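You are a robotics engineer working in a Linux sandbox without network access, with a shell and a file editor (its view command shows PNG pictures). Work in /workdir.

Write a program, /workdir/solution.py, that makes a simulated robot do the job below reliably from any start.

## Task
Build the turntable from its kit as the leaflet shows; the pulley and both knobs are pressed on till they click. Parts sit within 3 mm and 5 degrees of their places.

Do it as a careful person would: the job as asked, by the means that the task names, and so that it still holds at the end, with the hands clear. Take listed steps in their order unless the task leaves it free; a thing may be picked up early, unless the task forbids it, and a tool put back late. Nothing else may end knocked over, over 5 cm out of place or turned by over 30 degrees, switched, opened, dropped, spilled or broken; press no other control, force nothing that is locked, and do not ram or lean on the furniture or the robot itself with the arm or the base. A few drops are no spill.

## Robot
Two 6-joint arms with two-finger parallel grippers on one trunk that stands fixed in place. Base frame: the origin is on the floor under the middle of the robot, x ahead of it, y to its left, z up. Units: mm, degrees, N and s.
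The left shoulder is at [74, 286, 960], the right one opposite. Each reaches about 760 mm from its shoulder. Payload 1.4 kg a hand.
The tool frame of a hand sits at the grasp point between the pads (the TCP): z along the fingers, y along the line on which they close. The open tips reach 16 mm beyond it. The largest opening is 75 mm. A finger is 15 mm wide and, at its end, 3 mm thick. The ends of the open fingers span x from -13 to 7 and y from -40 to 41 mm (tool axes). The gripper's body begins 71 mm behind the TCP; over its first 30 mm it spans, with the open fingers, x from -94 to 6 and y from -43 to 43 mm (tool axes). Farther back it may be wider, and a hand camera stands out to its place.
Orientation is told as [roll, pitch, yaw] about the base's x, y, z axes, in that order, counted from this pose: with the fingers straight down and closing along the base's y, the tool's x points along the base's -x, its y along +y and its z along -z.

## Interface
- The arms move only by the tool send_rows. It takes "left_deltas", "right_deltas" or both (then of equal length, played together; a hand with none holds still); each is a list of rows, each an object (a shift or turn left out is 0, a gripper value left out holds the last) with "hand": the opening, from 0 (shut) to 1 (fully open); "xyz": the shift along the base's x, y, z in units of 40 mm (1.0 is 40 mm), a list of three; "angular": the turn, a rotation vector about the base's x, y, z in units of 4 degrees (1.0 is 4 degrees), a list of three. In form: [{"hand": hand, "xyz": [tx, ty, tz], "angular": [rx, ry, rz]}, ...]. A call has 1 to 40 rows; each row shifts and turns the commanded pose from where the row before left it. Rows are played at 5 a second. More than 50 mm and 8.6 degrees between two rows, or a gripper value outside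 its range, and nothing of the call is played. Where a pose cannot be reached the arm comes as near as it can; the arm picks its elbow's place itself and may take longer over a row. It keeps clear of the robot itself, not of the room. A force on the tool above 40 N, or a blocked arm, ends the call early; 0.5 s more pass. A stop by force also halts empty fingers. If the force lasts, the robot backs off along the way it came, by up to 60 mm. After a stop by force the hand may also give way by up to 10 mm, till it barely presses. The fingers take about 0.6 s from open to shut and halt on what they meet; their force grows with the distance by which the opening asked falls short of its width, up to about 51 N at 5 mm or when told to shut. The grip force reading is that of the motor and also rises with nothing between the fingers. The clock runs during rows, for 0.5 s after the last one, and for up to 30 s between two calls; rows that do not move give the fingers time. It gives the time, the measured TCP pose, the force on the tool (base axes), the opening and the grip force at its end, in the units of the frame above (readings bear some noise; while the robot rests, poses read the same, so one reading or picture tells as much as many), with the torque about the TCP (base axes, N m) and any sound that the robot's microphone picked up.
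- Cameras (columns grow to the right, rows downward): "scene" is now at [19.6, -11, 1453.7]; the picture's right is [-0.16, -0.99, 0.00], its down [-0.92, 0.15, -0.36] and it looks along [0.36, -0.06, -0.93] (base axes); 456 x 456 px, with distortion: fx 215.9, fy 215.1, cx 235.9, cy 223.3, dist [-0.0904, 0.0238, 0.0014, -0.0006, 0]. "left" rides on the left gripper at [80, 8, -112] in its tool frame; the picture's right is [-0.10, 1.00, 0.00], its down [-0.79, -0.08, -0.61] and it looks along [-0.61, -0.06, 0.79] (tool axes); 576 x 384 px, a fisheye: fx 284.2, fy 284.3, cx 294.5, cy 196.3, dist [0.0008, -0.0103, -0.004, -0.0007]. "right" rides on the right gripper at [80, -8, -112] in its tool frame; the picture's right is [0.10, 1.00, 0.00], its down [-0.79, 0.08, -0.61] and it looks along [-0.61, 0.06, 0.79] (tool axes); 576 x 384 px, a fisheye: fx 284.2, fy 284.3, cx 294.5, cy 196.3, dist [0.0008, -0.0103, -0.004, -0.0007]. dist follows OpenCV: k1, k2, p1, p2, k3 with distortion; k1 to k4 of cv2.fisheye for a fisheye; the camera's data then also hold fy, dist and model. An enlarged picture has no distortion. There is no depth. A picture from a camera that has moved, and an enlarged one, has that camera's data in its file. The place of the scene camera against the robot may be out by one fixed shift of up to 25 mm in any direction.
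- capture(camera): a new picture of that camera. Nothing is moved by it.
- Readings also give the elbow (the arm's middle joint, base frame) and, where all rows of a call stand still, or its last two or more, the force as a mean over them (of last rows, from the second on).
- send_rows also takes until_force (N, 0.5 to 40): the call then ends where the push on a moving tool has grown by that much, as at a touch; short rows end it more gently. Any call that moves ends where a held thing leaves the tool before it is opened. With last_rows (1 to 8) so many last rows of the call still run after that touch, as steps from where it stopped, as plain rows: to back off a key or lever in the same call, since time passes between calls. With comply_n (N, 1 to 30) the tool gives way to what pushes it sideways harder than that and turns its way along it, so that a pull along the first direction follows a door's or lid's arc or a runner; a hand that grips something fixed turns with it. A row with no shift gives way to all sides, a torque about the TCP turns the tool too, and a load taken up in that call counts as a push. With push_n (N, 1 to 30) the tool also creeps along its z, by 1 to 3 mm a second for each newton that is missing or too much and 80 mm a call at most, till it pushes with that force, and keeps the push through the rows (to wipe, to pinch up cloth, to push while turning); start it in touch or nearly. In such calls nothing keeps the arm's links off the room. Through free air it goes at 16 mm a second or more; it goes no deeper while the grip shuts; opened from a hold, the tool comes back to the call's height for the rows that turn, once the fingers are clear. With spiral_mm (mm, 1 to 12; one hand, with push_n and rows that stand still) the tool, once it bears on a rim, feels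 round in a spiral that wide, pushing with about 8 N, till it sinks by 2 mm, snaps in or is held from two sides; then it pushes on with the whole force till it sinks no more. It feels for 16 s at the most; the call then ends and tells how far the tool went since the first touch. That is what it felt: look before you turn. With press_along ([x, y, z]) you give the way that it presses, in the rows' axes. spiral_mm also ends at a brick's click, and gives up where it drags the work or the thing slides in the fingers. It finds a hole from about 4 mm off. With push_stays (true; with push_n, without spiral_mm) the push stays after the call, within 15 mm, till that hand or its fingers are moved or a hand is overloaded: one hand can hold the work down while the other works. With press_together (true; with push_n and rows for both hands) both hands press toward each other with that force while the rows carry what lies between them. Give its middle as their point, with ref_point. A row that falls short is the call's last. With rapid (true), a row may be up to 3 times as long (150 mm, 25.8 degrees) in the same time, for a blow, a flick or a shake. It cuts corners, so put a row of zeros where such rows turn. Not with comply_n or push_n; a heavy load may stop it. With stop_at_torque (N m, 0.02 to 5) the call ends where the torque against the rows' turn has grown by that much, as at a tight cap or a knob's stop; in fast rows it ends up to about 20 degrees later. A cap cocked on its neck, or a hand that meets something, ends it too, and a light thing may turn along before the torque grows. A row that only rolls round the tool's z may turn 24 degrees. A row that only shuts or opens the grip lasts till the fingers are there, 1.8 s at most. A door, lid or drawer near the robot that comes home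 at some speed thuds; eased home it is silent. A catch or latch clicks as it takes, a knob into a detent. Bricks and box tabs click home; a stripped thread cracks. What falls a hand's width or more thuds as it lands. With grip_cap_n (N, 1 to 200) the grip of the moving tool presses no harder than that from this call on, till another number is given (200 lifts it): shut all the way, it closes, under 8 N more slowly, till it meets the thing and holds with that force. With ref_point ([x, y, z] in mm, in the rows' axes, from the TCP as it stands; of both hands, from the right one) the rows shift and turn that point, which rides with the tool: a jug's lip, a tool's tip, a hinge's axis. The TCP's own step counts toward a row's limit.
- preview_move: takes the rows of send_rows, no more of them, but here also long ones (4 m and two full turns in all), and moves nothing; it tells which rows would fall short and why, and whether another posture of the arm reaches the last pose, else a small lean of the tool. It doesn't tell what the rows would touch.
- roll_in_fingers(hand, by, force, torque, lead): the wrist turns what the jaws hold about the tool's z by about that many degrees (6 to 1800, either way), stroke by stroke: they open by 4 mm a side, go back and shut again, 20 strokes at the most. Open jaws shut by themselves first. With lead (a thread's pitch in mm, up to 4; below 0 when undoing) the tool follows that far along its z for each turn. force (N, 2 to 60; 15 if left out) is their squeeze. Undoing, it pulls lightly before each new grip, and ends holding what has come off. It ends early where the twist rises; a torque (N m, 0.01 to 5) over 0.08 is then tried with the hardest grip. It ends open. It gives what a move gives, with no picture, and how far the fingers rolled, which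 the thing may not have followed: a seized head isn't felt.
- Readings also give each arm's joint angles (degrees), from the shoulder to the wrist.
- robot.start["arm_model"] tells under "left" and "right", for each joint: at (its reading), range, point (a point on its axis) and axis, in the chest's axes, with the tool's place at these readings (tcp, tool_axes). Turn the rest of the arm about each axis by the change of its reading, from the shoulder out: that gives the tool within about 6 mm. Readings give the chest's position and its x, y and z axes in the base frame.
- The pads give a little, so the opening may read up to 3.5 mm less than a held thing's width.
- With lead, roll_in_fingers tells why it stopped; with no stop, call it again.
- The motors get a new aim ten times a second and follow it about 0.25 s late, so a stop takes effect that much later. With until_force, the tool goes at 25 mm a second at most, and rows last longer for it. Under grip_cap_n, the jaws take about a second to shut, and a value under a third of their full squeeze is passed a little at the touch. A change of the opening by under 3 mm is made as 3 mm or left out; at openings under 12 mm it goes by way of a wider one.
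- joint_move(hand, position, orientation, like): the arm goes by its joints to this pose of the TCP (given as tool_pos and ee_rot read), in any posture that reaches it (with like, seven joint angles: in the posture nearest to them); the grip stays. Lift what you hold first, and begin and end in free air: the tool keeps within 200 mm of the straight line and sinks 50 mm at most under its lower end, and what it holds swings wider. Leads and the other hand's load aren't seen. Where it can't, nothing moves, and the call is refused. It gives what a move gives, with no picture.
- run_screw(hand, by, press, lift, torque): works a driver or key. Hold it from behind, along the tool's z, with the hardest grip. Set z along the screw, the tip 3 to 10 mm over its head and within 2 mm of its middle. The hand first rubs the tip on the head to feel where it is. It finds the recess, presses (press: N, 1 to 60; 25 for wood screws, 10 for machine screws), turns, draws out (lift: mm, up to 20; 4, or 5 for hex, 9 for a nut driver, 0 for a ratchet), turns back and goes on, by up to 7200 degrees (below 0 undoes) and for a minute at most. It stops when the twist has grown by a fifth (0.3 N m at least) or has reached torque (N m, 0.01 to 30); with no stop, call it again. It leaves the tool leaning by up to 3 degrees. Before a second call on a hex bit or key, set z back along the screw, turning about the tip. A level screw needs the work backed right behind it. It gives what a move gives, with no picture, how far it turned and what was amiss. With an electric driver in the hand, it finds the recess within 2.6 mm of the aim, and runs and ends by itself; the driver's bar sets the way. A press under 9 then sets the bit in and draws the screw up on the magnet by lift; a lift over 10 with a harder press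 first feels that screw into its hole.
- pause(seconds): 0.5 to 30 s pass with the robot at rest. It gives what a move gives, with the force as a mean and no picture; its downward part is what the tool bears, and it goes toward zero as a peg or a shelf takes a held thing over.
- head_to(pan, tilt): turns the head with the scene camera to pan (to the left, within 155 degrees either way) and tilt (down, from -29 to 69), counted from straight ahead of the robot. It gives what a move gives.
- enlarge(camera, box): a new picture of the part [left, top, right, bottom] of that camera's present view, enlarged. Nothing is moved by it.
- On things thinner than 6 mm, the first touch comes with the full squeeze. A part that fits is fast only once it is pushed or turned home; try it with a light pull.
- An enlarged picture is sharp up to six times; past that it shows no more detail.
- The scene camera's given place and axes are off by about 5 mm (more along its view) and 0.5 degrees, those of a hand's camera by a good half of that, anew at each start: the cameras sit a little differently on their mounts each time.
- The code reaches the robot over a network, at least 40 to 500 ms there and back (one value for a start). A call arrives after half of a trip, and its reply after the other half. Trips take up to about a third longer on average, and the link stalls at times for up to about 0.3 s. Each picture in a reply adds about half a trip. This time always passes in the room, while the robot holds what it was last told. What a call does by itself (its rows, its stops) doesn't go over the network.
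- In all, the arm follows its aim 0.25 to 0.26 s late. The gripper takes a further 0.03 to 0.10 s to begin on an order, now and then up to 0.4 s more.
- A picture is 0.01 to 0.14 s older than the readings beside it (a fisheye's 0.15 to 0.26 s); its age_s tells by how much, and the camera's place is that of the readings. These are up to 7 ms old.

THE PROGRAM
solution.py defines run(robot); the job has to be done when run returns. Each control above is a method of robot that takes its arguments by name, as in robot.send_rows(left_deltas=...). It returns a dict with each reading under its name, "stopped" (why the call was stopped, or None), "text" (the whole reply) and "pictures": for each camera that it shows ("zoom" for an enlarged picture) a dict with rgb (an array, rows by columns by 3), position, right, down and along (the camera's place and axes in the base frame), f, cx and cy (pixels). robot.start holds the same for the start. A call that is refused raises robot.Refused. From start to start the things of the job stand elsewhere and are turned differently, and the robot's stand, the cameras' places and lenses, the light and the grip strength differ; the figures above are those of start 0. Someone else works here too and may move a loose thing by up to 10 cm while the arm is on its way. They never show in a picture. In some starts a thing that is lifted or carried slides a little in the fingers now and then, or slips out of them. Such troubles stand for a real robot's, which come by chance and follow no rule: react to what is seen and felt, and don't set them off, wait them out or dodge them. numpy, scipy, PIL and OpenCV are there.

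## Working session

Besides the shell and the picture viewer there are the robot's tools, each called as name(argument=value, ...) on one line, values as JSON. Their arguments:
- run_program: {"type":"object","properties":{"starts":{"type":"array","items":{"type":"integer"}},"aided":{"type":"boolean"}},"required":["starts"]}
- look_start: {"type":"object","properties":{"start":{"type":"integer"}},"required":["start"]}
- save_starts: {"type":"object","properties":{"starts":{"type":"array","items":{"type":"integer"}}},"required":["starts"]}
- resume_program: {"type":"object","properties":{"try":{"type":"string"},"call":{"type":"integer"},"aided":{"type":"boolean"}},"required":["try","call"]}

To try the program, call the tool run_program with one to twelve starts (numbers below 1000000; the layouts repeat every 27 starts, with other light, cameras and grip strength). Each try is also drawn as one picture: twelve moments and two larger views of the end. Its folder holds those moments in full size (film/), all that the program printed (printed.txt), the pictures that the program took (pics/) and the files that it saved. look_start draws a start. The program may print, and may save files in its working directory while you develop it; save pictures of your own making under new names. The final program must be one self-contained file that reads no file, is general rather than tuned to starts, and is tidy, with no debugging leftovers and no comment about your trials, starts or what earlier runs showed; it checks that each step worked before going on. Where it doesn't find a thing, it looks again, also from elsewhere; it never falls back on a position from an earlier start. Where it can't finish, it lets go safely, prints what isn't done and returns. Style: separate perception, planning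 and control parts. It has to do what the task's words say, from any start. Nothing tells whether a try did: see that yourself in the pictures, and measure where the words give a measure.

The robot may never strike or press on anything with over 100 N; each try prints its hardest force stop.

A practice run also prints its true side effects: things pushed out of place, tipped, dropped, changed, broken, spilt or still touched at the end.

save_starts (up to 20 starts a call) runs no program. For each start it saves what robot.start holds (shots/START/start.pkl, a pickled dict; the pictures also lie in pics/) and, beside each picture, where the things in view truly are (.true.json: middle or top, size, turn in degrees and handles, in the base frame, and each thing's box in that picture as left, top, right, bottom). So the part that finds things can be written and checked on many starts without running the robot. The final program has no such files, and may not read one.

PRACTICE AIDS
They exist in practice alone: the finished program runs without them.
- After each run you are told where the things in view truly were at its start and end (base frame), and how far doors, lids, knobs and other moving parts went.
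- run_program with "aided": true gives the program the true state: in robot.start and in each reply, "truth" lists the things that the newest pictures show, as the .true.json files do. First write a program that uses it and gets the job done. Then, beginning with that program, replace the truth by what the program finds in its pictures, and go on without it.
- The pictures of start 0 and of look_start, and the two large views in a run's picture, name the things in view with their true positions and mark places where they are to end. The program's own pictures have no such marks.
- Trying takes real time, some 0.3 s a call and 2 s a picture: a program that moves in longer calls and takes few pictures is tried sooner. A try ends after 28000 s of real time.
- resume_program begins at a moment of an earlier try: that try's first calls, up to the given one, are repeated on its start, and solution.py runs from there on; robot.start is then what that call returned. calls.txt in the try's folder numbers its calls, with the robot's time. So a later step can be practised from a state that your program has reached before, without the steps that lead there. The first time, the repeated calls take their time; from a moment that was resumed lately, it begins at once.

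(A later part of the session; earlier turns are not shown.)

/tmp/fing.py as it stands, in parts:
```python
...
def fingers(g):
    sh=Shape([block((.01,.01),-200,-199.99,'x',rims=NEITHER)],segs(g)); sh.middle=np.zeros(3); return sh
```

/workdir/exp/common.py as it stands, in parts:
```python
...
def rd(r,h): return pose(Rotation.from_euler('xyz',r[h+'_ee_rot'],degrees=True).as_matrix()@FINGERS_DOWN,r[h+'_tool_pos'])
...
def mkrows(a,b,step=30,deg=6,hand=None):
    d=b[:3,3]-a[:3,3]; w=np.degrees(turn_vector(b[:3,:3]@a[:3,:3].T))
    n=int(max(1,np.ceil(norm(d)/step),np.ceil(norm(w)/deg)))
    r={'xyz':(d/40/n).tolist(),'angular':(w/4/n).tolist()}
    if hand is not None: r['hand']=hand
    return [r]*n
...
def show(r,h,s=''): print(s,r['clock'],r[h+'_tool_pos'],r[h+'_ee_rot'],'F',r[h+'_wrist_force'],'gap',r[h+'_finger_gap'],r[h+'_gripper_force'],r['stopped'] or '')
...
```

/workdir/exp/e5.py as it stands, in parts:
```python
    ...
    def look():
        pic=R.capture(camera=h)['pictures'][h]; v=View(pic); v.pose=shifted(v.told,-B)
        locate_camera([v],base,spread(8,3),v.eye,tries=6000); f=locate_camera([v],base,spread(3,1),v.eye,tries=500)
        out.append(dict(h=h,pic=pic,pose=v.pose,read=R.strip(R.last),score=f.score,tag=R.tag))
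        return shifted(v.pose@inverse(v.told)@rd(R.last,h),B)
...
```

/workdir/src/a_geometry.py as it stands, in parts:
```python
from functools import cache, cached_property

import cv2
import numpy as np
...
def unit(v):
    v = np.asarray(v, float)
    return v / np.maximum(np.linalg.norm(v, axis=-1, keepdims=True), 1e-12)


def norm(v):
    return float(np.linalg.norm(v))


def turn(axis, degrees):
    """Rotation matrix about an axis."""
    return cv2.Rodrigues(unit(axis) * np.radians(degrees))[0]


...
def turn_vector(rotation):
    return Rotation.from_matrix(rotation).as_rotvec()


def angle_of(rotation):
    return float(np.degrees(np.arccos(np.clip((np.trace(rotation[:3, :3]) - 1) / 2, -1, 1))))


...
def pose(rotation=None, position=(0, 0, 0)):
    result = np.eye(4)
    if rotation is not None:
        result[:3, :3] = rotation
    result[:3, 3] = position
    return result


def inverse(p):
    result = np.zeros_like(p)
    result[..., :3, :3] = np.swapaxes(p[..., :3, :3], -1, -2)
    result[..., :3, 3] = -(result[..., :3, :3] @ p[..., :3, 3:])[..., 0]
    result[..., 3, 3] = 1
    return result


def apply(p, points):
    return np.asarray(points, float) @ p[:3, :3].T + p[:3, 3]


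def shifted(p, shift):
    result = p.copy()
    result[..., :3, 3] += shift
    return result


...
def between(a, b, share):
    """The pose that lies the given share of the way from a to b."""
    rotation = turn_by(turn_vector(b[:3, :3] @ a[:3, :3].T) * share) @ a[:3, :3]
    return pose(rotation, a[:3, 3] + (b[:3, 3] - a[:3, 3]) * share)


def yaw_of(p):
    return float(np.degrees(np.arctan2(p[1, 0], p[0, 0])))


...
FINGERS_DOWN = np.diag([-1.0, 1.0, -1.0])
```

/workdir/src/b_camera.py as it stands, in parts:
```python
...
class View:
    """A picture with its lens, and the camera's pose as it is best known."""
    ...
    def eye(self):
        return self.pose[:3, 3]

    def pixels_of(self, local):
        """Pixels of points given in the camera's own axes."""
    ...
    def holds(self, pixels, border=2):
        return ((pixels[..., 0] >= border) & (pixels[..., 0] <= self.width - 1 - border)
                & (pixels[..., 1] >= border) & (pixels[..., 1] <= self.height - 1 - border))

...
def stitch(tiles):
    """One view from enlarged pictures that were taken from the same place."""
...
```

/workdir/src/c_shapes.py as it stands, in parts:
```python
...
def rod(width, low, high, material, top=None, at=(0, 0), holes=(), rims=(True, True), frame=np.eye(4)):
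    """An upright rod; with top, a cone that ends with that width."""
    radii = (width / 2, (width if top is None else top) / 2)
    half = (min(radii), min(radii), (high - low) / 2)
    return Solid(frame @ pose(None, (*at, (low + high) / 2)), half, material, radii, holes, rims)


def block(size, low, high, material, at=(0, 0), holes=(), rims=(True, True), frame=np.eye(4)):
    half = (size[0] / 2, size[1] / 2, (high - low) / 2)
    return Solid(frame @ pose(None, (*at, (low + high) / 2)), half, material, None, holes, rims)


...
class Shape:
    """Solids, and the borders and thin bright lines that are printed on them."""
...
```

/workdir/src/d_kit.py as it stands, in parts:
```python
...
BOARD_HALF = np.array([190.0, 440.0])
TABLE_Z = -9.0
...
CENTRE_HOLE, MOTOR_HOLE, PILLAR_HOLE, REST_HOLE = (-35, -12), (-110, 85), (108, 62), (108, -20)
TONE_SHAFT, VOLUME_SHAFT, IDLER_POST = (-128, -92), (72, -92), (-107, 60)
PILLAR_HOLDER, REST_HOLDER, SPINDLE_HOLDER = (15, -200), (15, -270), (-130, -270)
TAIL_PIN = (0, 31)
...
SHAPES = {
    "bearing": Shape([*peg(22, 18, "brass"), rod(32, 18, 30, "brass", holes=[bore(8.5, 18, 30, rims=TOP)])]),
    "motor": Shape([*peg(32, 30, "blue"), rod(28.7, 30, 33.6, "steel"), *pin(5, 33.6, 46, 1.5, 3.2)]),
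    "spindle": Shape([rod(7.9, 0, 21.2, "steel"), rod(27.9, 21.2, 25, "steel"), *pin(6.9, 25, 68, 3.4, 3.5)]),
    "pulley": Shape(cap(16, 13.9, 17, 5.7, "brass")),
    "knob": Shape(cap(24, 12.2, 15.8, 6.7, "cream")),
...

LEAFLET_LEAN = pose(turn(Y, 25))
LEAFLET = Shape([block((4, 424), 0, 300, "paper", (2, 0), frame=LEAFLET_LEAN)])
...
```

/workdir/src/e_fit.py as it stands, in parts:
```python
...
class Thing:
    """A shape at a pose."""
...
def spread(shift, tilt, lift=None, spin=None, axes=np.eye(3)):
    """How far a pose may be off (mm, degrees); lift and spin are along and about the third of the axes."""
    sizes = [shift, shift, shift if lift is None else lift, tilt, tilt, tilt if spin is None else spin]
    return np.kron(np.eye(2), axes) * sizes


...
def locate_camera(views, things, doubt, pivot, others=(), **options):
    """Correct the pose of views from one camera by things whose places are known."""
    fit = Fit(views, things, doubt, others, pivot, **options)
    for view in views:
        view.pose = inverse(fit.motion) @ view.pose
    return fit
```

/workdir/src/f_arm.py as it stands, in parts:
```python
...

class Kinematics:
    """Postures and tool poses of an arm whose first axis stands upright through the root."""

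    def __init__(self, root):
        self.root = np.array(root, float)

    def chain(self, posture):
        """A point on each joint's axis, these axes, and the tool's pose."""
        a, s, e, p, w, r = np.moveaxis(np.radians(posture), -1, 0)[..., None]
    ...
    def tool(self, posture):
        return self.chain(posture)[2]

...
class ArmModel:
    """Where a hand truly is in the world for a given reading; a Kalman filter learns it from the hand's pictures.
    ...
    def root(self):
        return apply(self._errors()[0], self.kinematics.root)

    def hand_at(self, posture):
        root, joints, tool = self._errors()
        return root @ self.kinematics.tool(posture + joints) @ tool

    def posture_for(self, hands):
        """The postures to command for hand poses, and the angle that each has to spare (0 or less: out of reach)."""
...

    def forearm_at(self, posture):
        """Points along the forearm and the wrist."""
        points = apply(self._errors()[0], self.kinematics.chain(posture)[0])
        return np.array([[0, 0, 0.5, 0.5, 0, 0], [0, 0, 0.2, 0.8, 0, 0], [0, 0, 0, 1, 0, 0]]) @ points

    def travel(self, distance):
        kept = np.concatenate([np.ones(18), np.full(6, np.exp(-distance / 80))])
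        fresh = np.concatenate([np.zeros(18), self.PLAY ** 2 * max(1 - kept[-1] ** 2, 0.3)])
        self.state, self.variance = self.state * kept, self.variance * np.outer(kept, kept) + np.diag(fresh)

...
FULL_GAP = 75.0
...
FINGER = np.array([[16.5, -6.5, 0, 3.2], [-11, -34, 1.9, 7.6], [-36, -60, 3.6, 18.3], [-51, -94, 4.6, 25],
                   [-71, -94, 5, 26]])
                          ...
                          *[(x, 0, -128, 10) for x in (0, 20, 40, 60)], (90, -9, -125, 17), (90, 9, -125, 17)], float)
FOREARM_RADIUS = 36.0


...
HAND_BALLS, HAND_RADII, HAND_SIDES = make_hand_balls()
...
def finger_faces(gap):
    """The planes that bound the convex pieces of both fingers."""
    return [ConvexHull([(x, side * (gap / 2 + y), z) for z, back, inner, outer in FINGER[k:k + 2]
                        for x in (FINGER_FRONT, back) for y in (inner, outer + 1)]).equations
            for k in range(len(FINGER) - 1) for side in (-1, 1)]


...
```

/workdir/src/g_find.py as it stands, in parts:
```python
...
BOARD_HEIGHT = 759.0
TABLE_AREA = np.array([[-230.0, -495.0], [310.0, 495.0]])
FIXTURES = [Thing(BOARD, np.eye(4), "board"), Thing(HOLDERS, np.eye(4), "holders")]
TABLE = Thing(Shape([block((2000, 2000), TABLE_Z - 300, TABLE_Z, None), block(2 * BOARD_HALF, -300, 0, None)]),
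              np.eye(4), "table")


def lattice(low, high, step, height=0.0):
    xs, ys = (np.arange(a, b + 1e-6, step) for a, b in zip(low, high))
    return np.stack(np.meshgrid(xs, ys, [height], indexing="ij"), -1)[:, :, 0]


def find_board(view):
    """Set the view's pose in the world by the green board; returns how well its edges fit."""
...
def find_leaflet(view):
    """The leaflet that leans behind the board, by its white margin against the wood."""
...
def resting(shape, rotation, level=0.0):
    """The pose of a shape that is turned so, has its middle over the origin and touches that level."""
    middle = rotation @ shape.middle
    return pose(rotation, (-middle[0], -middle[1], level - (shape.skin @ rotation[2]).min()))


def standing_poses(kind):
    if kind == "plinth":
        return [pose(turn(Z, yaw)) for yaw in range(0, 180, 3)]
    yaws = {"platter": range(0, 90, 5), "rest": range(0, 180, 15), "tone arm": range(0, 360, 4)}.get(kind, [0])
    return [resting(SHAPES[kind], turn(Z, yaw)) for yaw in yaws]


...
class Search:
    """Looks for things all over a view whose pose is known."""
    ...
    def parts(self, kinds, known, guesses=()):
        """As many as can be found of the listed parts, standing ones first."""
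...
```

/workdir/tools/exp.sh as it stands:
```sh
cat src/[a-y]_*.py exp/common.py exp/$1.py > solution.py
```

View /workdir/v/m.png

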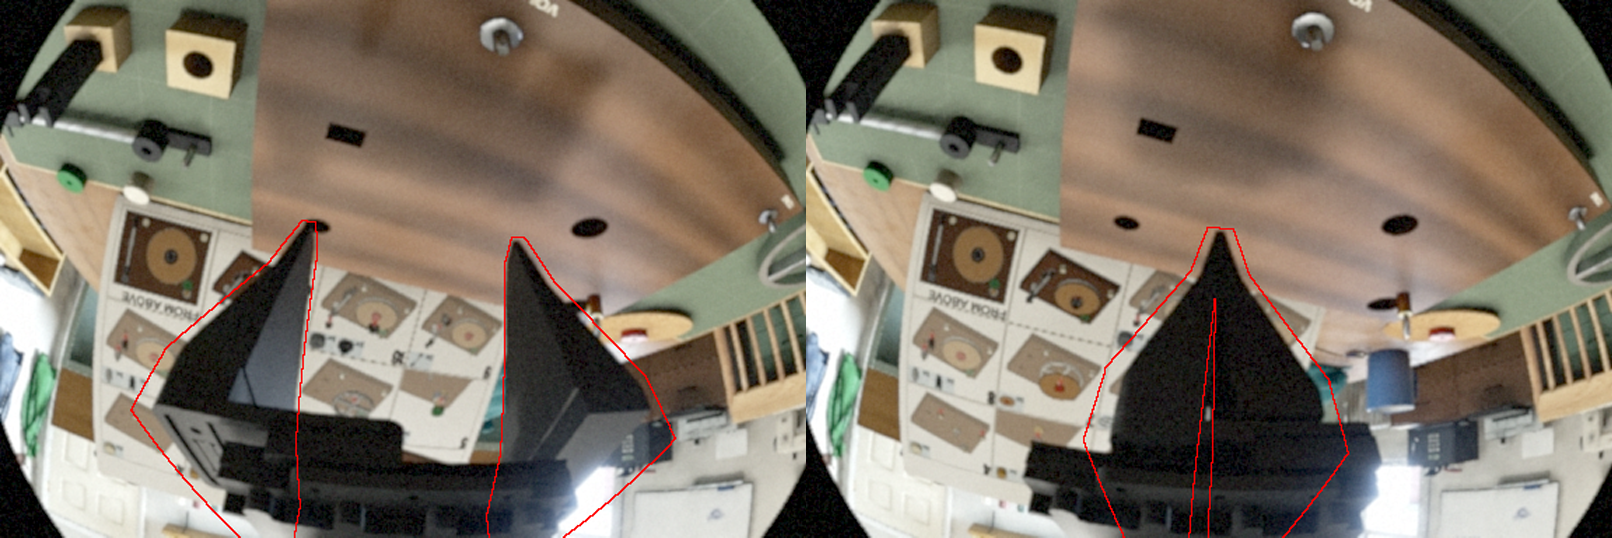

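```bash
cd /workdir && python3 - <<'E'
s=open('src/f_arm.py').read()
a=s.index("    def forearm_at"); b=s.index("    def travel")
s=s[:a]+s[b:]
s=s.replace("FOREARM_RADIUS = 36.0\n","")
s=s.replace('''    """The planes that bound the convex pieces of both fingers."""
    return [ConvexHull([(x, side * (gap / 2 + y), z) for z, back, inner, outer in FINGER[k:k + 2]
                        for x in (FINGER_FRONT, back) for y in (inner, outer + 1)]).equations
            for k in range(len(FINGER) - 1) for side in (-1, 1)]
''','''    """The planes that bound the convex pieces of both fingers, and their rail."""
    pieces = [[(x, side * (gap / 2 + y), z) for z, back, inner, outer in FINGER[k:k + 2]
               for x in (FINGER_FRONT, back) for y in (inner, outer + 0.5)] for k in range(3) for side in (-1, 1)]
    pieces.append([(x, y, z) for x in (-94, 6) for y in (-60, 60) for z in (-53, -92)])
    return [ConvexHull(corners).equations for corners in pieces]
''')
s=s.replace('''class Kinematics:''','''ARM_ROOTS = {"left": (60, 300, 0), "right": (60, -300, 0)}      # from the chest
TRUNK = Shape([block((300, 860), -110, -78, "black"),
               *[rod(130, -80, 50, "black", at=root[:2]) for root in ARM_ROOTS.values()]])


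class Kinematics:''').replace("float)\n\n\nARM_ROOTS","float)\nARM_ROOTS")
open('src/f_arm.py','w').write(s)

s=open('src/d_kit.py').read()
s=s.replace('''LEAFLET_LEAN =''','''# A seat: where on its host a part goes, the heights of the part's foot when it is home and when it first
# touches, and whether it clicks.
Seat = namedtuple("Seat", "label kind host at home entry clicks", defaults=[False])
BUILD_ORDER = [
    Seat("bearing", "bearing", "plinth", CENTRE_HOLE, 22, 40),
    Seat("motor", "motor", "plinth", MOTOR_HOLE, 22, 40),
    Seat("spindle", "spindle", "bearing", (0, 0), 30.8, 52),
    Seat("pulley", "pulley", "motor", (0, 0), 55.8, 68, True),
    Seat("tone knob", "knob", "plinth", TONE_SHAFT, 41.7, 52, True),
    Seat("volume knob", "knob", "plinth", VOLUME_SHAFT, 41.7, 52, True),
    Seat("idler", "idler", "plinth", IDLER_POST, 58, 76),
    Seat("platter", "platter", "spindle", (0, 0), 56, 99),
    Seat("mat", "mat", "spindle", (0, 0), 70, 99),
    Seat("rest", "rest", "plinth", REST_HOLE, 22, 40),
    Seat("pillar", "pillar", "plinth", PILLAR_HOLE, 22, 40),
    Seat("tone arm", "tone arm", "pillar", (0, 0), 74, 96),
    Seat("weight", "weight", "spindle", (0, 0), 85, 99),
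    Seat("ring", "ring", "tone arm", TAIL_PIN, 80.5, 98.3),
]

LEAFLET_LEAN =''',1)
open('src/d_kit.py','w').write(s)
s=open('src/a_geometry.py').read()
s="from collections import namedtuple\n"+s
open('src/a_geometry.py','w').write(s)
E
cat > src/i_plan.py <<'E'


# ============================================================================
# Planning: grips, routes and paths
# ============================================================================

# Where the pads may sit on each part: width, place, top of the gripped faces, heights, bearings of the hand.
ACROSS_TUBE = [side + off for side in (90, 270) for off in range(-45, 46, 15)]
HOLDS = {
    "bearing": [(32, (0, 0), 30, (24, 27, 28.5, 30), [0])],
    "motor": [(32, (0, 0), 30, (16, 24, 27, 28.5, 30), [0])],
    "spindle": [(7, (0, 0), 64, (36, 44, 52), [0])],
    "pulley": [(16, (0, 0), 17, (9, 11, 13), [0])],
    "knob": [(24, (0, 0), 16, (9, 11, 13), [0])],
    "idler": [(32, (0, 0), 11, (6, 9, 10, 11.5), [0])],
    "platter": [(12, (x, 0), 14, (10, 12), [0, 180]) for x in (28, 38, 50)],
    "mat": [(38, (0, 0), 15, (12.5, 14, 15), [0])],
    "rest": [(14, (0, 0), 56, (38, 50), [0]), (22, (0, 0), 68, (38, 50, 60), [90])],
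    "pillar": [(28, (0, 0), 52, (25, 33, 41, 49), [0])],
    "tone arm": [(24, (0, 0), 18, (10, 12.5, 17), ACROSS_TUBE), (9, (0, -42), 18, (9.5, 11.5), [90, 270])],
    "weight": [(30, (0, 0), 26, (18, 20, 22), [0])],
    "ring": [(26, (0, 0), 14, (8, 10, 12), [0])],
}
PINCH = np.array([0.0, 0.0, 9.5])       # the middle of the pads, in the hand's frame
LEAST_OPENING = 10.0                    # beyond a part's width
SYMMETRY = {"platter": 90, "rest": 180, "tone arm": 360}
RIGHTS_ITSELF = {"knob": 30, "ring": 30, "idler": 30, "weight": 30, "pulley": 20, "motor": 18, "bearing": 10}
STOP_COST = 6.0
LIFT = 25.0

Grips = namedtuple("Grips", "poses widths costs")
Leg = namedtuple("Leg", "side hand width")


@cache
def grips_for(kind):
    """Poses of the hand in a part's frame. Thin parts that lie are taken with the very tips."""
    grips = []
    for width, place, top, heights, bearings in HOLDS[kind]:
        for height, bearing, pitch in product(heights, bearings, range(-70, 76, 5)):
            rotation = turn(Z, bearing) @ turn(Y, -pitch) @ FINGERS_DOWN
            for inset in (0, 3) if kind in ("pulley", "spindle") and abs(pitch) >= 30 else (0,):
                point = np.array([*place, height]) - inset * np.sign(pitch) * X
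                cost = 0.3 * max(0, height + 6 - top) + 0.02 * height + 0.04 * norm(place) + 0.3 * inset
                grips.append((pose(rotation, point - rotation @ PINCH), width, cost))
    return Grips(*(np.array(column, float) for column in zip(*grips)))


@cache
def equal_turns(step):
    return np.array([pose(turn(Z, yaw)) for yaw in range(0, 360, step)])


def hand_balls(hands, gaps):
    local = HAND_BALLS + np.multiply.outer(np.multiply.outer(gaps, HAND_SIDES / 2), Y)
    return local @ np.swapaxes(hands[..., :3, :3], -1, -2) + hands[..., None, :3, 3]


def distances(centres, reach, obstacles):
    """For each solid of the obstacles, the balls that come within their reach of it, and how near."""
    rows, balls = (index.ravel() for index in np.indices(centres.shape[:2]))
    centres = centres.reshape(-1, 3)
    for thing in obstacles:
        skin, near = apply(thing.pose, thing.shape.skin), np.arange(len(centres))
        for axis in (2, 1, 0):
            low, high = skin[:, axis].min(), skin[:, axis].max()
            near = near[np.abs(centres[near, axis] - (low + high) / 2) < (high - low) / 2 + reach[balls[near]]]
        local = apply(inverse(thing.pose), centres[near])
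        for solid in thing.shape.solids if len(near) else ():
            yield rows[near], balls[near], solid.distance(local)


def crowding(hands, gaps, obstacles, strict=1.0):
    """The cost of hand poses for coming near things; the farther from the tips, the more room is wanted."""
    margins = 1.4 + 0.04 * np.linalg.norm(HAND_BALLS - (0, 0, 15), axis=1)
    total = np.zeros(len(hands))
    for rows, balls, distance in distances(hand_balls(hands, gaps), HAND_RADII + 4 * margins, obstacles):
        room = np.full(len(hands), np.inf)
        np.minimum.at(room, rows, (distance - HAND_RADII[balls]) / margins[balls])
        total += np.where(room > 0.9 * strict, 8 * np.exp(-1.8 * np.abs(room)), np.inf)
    return total


def straining(model, hands, stroke, strict=1.0):
    """The cost of hand poses, and of rising from them, for coming near the end of the arm's reach."""
    posture, spare = model.posture_for(hands)
    spare = np.minimum(spare, model.posture_for(shifted(hands, stroke * Z))[1])
    return np.where(spare > 4 * strict, 8 * np.exp(-np.abs(spare) / 2.8) + (posture[..., 5] / 180) ** 2, np.inf)


def opening_for(hand, width, obstacles, most):
    """The widest opening for which there is room."""
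    gaps = np.linspace(min(width + most, FULL_GAP), width + 7, 8)
    costs = np.minimum(crowding(np.array([hand] * len(gaps)), gaps, obstacles, 0), 99)
    return gaps[np.argmax(costs <= min(costs[-1], 50) + 0.25)] if costs[-1] < 99 else gaps[-1]


class Router:
    """Plans how a part gets to its seat: by which hand and grip, and by way of which stops on the board.

    Tables of costs run over places of the part, hands, grips and the turns that leave the part the same.
    """

    def __init__(self, kind, goal, stroke, models, obstacles):
        self.kind, self.stroke, self.models, self.obstacles = kind, stroke, models, obstacles
        self.shape, self.grips = SHAPES[kind], grips_for(kind)
        self.turns = equal_turns(SYMMETRY.get(kind, 10))
        self.goals = goal @ equal_turns(15)[:6 if kind == "platter" else 1]
        self.goal_costs = np.minimum(np.arange(len(self.goals)), 1) * 4.0
        self.stops = []         # batches of places, their turns, and the cost of going on from each
        self.breadth = 0
        self.onward = self._cheapest(self._table(self.goals, self.turns, self.grips, stroke), self.goal_costs)

    def first_leg(self, where, hands):
        """How to pick the part up where it is; of equal ways, one near to where a hand is now."""
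        table = self._table(where[None], self.turns, self.grips, LIFT)[0]
        poses = where @ self.turns[None] @ self.grips.poses[:, None]
        for costs, side in zip(table, self.models):
            costs += 0.6 * np.minimum(1, 3 * np.abs(poses - hands[side])[..., :3, :3].max((-1, -2)))
        while (table + self.onward[..., None]).min() > 10 + 12 * self.breadth and self.breadth < 2:
            self._add_stops()
        totals = table + self.onward[..., None]
        side, grip, step = np.unravel_index(totals.argmin(), totals.shape)
        self.total = totals.min()  # DEV
        if np.isfinite(totals.min()):
            return Leg(list(self.models)[side], poses[grip, step], self.grips.widths[grip])
        return None

    def next_place(self, side, held, width):
        """Where to take a part that is held so: its pose there, and whether that is its seat."""
        grip = Grips(inverse(held)[None], np.array([width]), np.zeros(1))
        while True:
            best = (np.inf, None, False)
            for places, turns, onward in [(self.goals, self.turns, self.goal_costs)] + self.stops:
                if self.kind not in SYMMETRY:
                    turns = turns @ pose(turn(Z, 90 - np.degrees(np.arctan2(held[1, 1], held[1, 0]))))
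                seat = places is self.goals
                table = self._table(places, turns, grip, self.stroke if seat else LIFT, 0.3)
                totals = table[:, list(self.models).index(side), 0] + onward[:, None]
                place, step = np.unravel_index(totals.argmin(), totals.shape)
                if totals.min() < best[0]:
                    best = (totals.min() - 4 * seat, places[place] @ turns[step], seat)
            if best[1] is not None or self.breadth == 2:
                return best[1:]
            self._add_stops()

    def _table(self, places, turns, grips, stroke, strict=1.0):
        hands = places[:, None, None] @ turns[None, None] @ grips.poses[None, :, None]
        shape = hands.shape[:3]
        hands, grip = hands.reshape(-1, 4, 4), np.indices(shape)[1].ravel()
        costs = np.full((len(self.models), len(hands)), np.inf)
        level = np.flatnonzero((hands[:, 2, 2] < -0.2) & (np.abs(hands[:, 2, 1]) < 0.65))
        for some in np.array_split(level, 1 + len(level) // 4000):
            costs[:, some] = [straining(model, hands[some], stroke, strict) for model in self.models.values()]
            some = some[np.isfinite(costs[:, some]).any(0)]
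            lean = np.degrees(np.arccos(np.minimum(-hands[some, 2, 2], 1)))
            costs[:, some] += (crowding(hands[some], grips.widths[grip[some]] + LEAST_OPENING, self.obstacles, strict)
                               + (lean / 35) ** 2 + grips.costs[grip[some]] / 2)
        if grips is self.grips:
            costs += self._own_room[grip] / 2
        return costs.reshape(-1, *shape).swapaxes(0, 1)

    @cached_property
    def _own_room(self):
        return crowding(self.grips.poses, self.grips.widths + LEAST_OPENING, [Thing(self.shape, np.eye(4))])

    @staticmethod
    def _cheapest(table, onward):
        return (table.min(-1) + onward[:, None, None]).min(0, initial=np.inf)

    def _add_stops(self):
        """Also think of setting the part down on the way: upright at first, then leaning or lying too."""
        self.breadth += 1
        spots = lattice(25 - BOARD_HALF, BOARD_HALF - 25, 41.2).reshape(-1, 3)
        batches = []
        for rotation, turns, penalty, falls_upright in self._attitudes():
            places = shifted(np.array([resting(self.shape, rotation)] * len(spots)), spots)
            if not falls_upright:
                free = self._free(places)
            table = self._table(places[free], turns, self.grips, LIFT).min(-1, keepdims=True)
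            batches.append((places[free], turns, penalty, table, batches[0][3] if falls_upright else table))
        for _ in range(4):
            self.stops = [(places, turns, STOP_COST + penalty + (leaving[..., 0] + self.onward).min((1, 2)))
                          for places, turns, penalty, _, leaving in batches]
            for batch, stop in zip(batches, self.stops):
                self.onward = np.minimum(self.onward, self._cheapest(batch[3], stop[2]))

    def _attitudes(self):
        """Ways to set the part down: its rotation, equal turns, a penalty, and whether it then falls upright."""
        if self.kind in SYMMETRY:
            yaws = range(0, SYMMETRY[self.kind], 30)
            ways = [(turn(Z, yaw), self.turns, 0, False) for yaw in yaws]
        else:
            ways = [(np.eye(3), equal_turns(20), 3 * (self.kind == "spindle"), False)]
        if self.breadth > 1 and self.shape.radius < 60:
            headings = [turn(Z, yaw) for yaw in range(0, 360, 30)]
            leans = [share * RIGHTS_ITSELF[self.kind] for share in (0.5, 1) if self.kind in RIGHTS_ITSELF]
            ways += [(heading @ turn(Y, lean), equal_turns(180), 1 + k, True)
                     for k, lean in enumerate(leans) for heading in headings]
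            lying = turn(Y, 104 if self.kind == "spindle" else 90)
            if self.kind not in ("idler", "weight", "bearing"):
                ways += [(heading @ lying, equal_turns(180), 2, False) for heading in headings]
        return ways

    def _free(self, places):
        """Which places leave room round the part, well within the board."""
        skin = self.shape.skin[::2] @ places[0, :3, :3].T + places[:, None, :3, 3]
        free = (np.abs(skin[..., :2]) < BOARD_HALF - 6).all((1, 2))
        others = [thing for thing in self.obstacles if thing is not TABLE]
        for rows, _, distance in distances(skin, np.full(skin.shape[1], 14), others):
            free[rows[distance < 14]] = False
        return free


def eased(count):
    return (1 - np.cos(np.pi * np.arange(1, count + 1) / count)) / 2


def straight(start, goal, pace=30.0):
    """Hand poses along a straight line, one for each row."""
    rows = max(norm((goal - start)[:3, 3]) / pace, angle_of(goal @ inverse(start)) / 7)
    return [between(start, goal, share) for share in eased(int(1.6 * rows) + 1)]


def swing(model, start, goal, pace=40.0):
    """Hand poses along which the joints turn evenly."""
    a, b = (model.posture_for(hand)[0] for hand in (start, goal))
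    probe = model.hand_at(np.linspace(a, b, 11))
    rows = 10 * max(max(norm((q - p)[:3, 3]) / pace, angle_of(q @ inverse(p)) / 7.5) for p, q in zip(probe, probe[1:]))
    return list(model.hand_at(a + np.outer(eased(int(1.6 * rows) + 1), b - a)))


def raised(model, hand, rise):
    """The hand's pose that much higher, and drawn in as far as the arm's reach demands."""
    out = unit((hand[:3, 3] - model.root) * (1, 1, 0))
    shifts = np.outer(sorted(range(-200, 100, 4), key=abs), out) + rise * Z
    spare = model.posture_for(shifted(np.array([hand] * len(shifts)), shifts))[1]
    return shifted(hand, shifts[np.argmax(np.minimum(spare, np.clip(model.posture_for(hand)[1], 2, 4) - 0.01))])


def plan_path(model, start, goal, gap, load, obstacles):
    """The lowest way up, across and down that keeps the hand and the points of its load clear."""
    radii = np.concatenate([HAND_RADII, np.zeros(len(load))])
    best = (np.inf, None)
    for tucked, rise in product((False, True), range(0, 211, 15)):
        level = max(start[2, 3], goal[2, 3]) + rise
        marks = [raised(model, hand, level - hand[2, 3]) for hand in (start, goal)]
        if tucked:
            marks[1:1] = [drawn_in(model, hand) for hand in marks]
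        path = straight(start, marks[0])
        for a, b in zip(marks, marks[1:]):
            path += swing(model, a, b)
        path = np.array(path + straight(marks[-1], goal))
        hands = np.concatenate([[start], path])
        centres = np.concatenate([hand_balls(hands, gap), [apply(hand, load) for hand in hands]], 1)
        aside = np.minimum(*(np.linalg.norm((centres - centres[k])[..., :2], axis=-1) for k in (0, -1)))
        wanted = np.minimum(0.5 * aside - 1, 16) + radii
        lack = max([(wanted[rows, balls] - distance).max()
                    for rows, balls, distance in distances(centres, radii + 16, obstacles)], default=0)
        if lack < best[0] - 1 or lack <= 0:
            best = (lack, path)
        if lack <= 0:
            break
    plan_path.lack = best[0]  # DEV
    return best[1]


def drawn_in(model, hand):
    """An easy pose with the fingers down, at the bearing and the height of the given one."""
    bearing = turn(Z, model.posture_for(hand)[0][0])
    return pose(bearing @ FINGERS_DOWN, (*(model.root + 380 * bearing[:, 0])[:2], hand[2, 3]))
E
cat > src/j_control.py <<'E'


# ============================================================================
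# Control: one arm
# ============================================================================

class Setback(Exception):
    """A step didn't work out; it may be tried again after a new look."""


class Arm:
    """Moves one hand to poses in the world, and keeps track of what it holds."""

    def __init__(self, robot, side):
        self.robot, self.side = robot, side
        self.model = ArmModel(np.add(robot.start["chest position"], ARM_ROOTS[side]))
        self.part = self.held = self.width = None
        self.clicked = False
        self._note(robot.start)
        self.aim = self.read

    @property
    def posture(self):
        return self.model.kinematics.posture(self.read)

    @property
    def hand(self):
        return self.model.hand_at(self.posture)

    def follow(self, path, gap=None, touching=False):
        """Go through hand poses. While the hand is touching something, it may be held back from its aim."""
        rows = []
        for aim in self.model.kinematics.tool(self.model.posture_for(np.array(path))[0]):
            shift, spin = (aim - self.aim)[:3, 3], np.degrees(turn_vector(aim[:3, :3] @ self.aim[:3, :3].T))
            count = int(max(norm(shift) / 48, norm(spin) / 8.4)) + 1
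            rows += [{"xyz": (shift / 40 / count).tolist(), "angular": (spin / 4 / count).tolist()}] * count
            self.aim = aim
        if gap is not None:
            rows[0] = {**rows[0], "hand": float(gap / FULL_GAP)}
        self._play(rows + [STILL])
        if not touching:
            self.aim = self.read

    def go(self, goal, pace=30.0, **options):
        start = self.model.hand_at(self.model.kinematics.posture(self.aim))
        self.follow(straight(start, goal, pace), **options)

    def rise(self, height, **options):
        self.go(raised(self.model, self.hand, height), 20, **options)

    def feel_in(self, width, force):
        """Press down and feel round in a spiral till the held part sinks in."""
        self._play([STILL] * 2, push_n=force, spiral_mm=width, press_along=[0, 0, -1])
        self.aim = self.read

    def grip(self, part, width):
        self._play([{"hand": 0.0}, STILL, STILL])
        if not width - 4.5 < self.gap < width + 2.5:
            self.let_go(min(self.gap + 20, FULL_GAP))
            raise Setback(f"the fingers didn't close on the {part.name}")
        self.part, self.held, self.width = part, inverse(self.hand) @ part.pose, width

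    def let_go(self, gap):
        self.part = None
        self._play([{"hand": float(gap / FULL_GAP)}, STILL, STILL])

    def _play(self, rows, **options):
        for first in range(0, len(rows), 40):
            some = rows[first:first + 40]
            reply = self.robot.send_rows(**{f"{self.side}_deltas": some}, **options)
            self.model.travel(sum(40 * norm(row.get("xyz", 0)) + 12 * norm(row.get("angular", 0)) for row in some))
            self._note(reply)
            if reply["stopped"]:
                self.aim = self.read
                break
        self.stopped = reply["stopped"]
        if self.part and self.gap < self.width - 5:
            name, self.part = self.part.name, None
            raise Setback(f"the {name} slipped out of the fingers")

    def _note(self, reply):
        turned = Rotation.from_euler("xyz", reply[f"{self.side}_ee_rot"], degrees=True).as_matrix()
        self.read = pose(turned @ FINGERS_DOWN, reply[f"{self.side}_tool_pos"])
        self.gap = float(reply[f"{self.side}_finger_gap"])
        self.force = np.array(reply[f"{self.side}_wrist_force"], float)
        self.clicked |= "click" in reply["text"]


STILL = {"xyz": [0.0, 0.0, 0.0]}
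E
cat > src/h_eyes.py <<'E'


# ============================================================================
# Perception: the robot's cameras, and what is known of the bench
# ============================================================================

class Bench:
    """What is known of the things on the table."""

    def __init__(self):
        self.plinth = self.leaflet = self.trunk = None
        self.loose = []
        self.fitted = {}

    def things(self, but=None):
        return [t for t in (*FIXTURES, self.leaflet, self.plinth, *self.fitted.values(), *self.loose) if t is not but]

    def obstacles(self, but=None):
        return [TABLE, BEYOND, self.trunk] + self.things(but)[1:]

    def host(self, seat):
        return self.plinth if seat.host == "plinth" else self.fitted[seat.host]

    def place_of(self, seat, host=None):
        point = apply((host or self.host(seat)).pose, (*seat.at, 0))
        return pose(self.plinth.pose[:3, :3], (*point[:2], seat.home))

    def missing(self):
        """The kinds of the parts that are still to be fitted and whose places aren't known."""
        kinds = [seat.kind for seat in BUILD_ORDER if seat.label not in self.fitted]
        for part in self.loose:
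            kinds.remove(part.name)
        return kinds

    def move_plinth(self, plinth):
        for part in self.fitted.values():
            part.pose = plinth.pose @ inverse(self.plinth.pose) @ part.pose
        self.plinth = plinth


class SceneCamera:
    """Takes stock of the whole table."""

    TILE = 0.36     # the side of an enlarged picture, as a share of the focal length

    def __init__(self, robot, bench):
        self.robot, self.bench = robot, bench
        self.base = None        # the robot's base frame in the world

    def picture(self, pan):
        """A sharp view of the table with its pose in the world, or None where the board isn't found."""
        self.robot.head_to(pan=pan, tilt=69)
        wide = View(self.robot.capture(camera="scene")["pictures"]["scene"])
        find_board(wide)
        view = stitch([View(self.robot.enlarge(camera="scene", box=box)["pictures"]["zoom"]) for box in self._boxes(wide)])
        view.pose = wide.pose
        for _ in range(4):
            if locate_camera([view], FIXTURES, spread(4, 0.5, 10), np.zeros(3), step=10, tries=6000).score > 0.55:
                break
        fit = locate_camera([view], FIXTURES, spread(2, 0.3), np.zeros(3), step=6)
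        return view if fit.score > 0.3 else None

    def _boxes(self, wide):
        corners = [(x, y, z) for x in TABLE_AREA[:, 0] for y in 1.04 * TABLE_AREA[:, 1] for z in (TABLE_Z, 40)]
        local = apply(inverse(wide.pose), corners)
        flat = local[:, :2] / local[:, 2:]
        low, high, half = flat.min(0), flat.max(0), self.TILE / 2
        counts = np.ceil((high - low) / (0.96 * self.TILE)).astype(int)
        for y, x in product(*(np.linspace(low[k] + half, high[k] - half, counts[k]) for k in (1, 0))):
            sides = wide.pixels_of(np.array([(x - half, y, 1), (x, y - half, 1), (x + half, y, 1), (x, y + half, 1)]))
            yield np.clip(sides[range(4), [0, 1, 0, 1]], 0, (wide.width, wide.height) * 2).tolist()

    def survey(self, pan=0):
        """Find the plinth and the loose parts anew; returns whether the plinth was found."""
        bench, view = self.bench, self.picture(pan)
        search = view and Search(view)
        plinth = search and search.plinth()
        if not plinth:
            return False
        seen = view.pose @ inverse(view.told)
        upright = turn(Z, yaw_of(seen))
        self.base = pose(upright, -upright @ (*inverse(seen)[:2, 3], BOARD_HEIGHT))
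        self.eye = view.eye
        self.view = view  # DEV
        bench.move_plinth(plinth)
        bench.leaflet = find_leaflet(view)
        guesses = bench.loose + [Thing(SHAPES["rest"], pose(turn(Z, 90), (*REST_HOLDER, 0)), "rest")]
        bench.loose = []
        bench.loose = search.parts(bench.missing(), bench.things(), guesses)
        return True
E
python3 - <<'E'
s=open('/workdir/src/g_find.py').read()
s=s.replace('''              np.eye(4), "table")
''','''              np.eye(4), "table")
BEYOND = Thing(Shape([block((400, 2000), TABLE_Z, 110, None, (490, 0))]), np.eye(4), "whatever stands further back")
''')
open('/workdir/src/g_find.py','w').write(s)
s=open('/workdir/src/a_geometry.py').read()
s=s.replace("from functools import cache, cached_property\n","from functools import cache, cached_property\nfrom itertools import product\n")
open('/workdir/src/a_geometry.py','w').write(s)
E
cat > exp/e6.py <<'E'
def main(R):
    arms=[Arm(R,h) for h in ('left','right')]
    for a,sg in zip(arms,(1,-1)):
        a.follow(swing(a.model,a.hand,a.model.hand_at(np.array([sg*55,5,96,79,0,sg*55.]))))
        show(R.last,a.side)
    R.head_to(pan=0,tilt=69)
    wide=View(R.capture(camera='scene')['pictures']['scene']); print(find_board(wide))
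    for b in SceneCamera(R,None)._boxes(wide): R.enlarge(camera='scene',box=b)
    B=(wide.told@inverse(wide.pose))[:3,3]
    if norm(B[:2]-(435,100))<30:
        for y in (0,-150,-300,-450):
            for tilt,z in ((0,780),(25,780),(25,830),(45,780)):
                for x in range(340,100,-10):
                    T0=tool([400,y,1000],0,20); T1=tool([400,y,z],0,tilt); T=tool([x,y,z],0,tilt)
                    r=R.preview_move(right_deltas=mkrows(rd(R.last,'right'),T0,4000,400)+mkrows(T0,T1,4000,400)+mkrows(T1,T,4000,400))
                    if 'right hand would fall short' in r: print(y,tilt,z,x,apply(T,(90,0,-125)).round(),str(r['right hand would fall short'])[:130]); break
    print(' '*3000)
E
sh tools/exp.sh e6; python3 -c "import solution"
```

```text
(no output)
```

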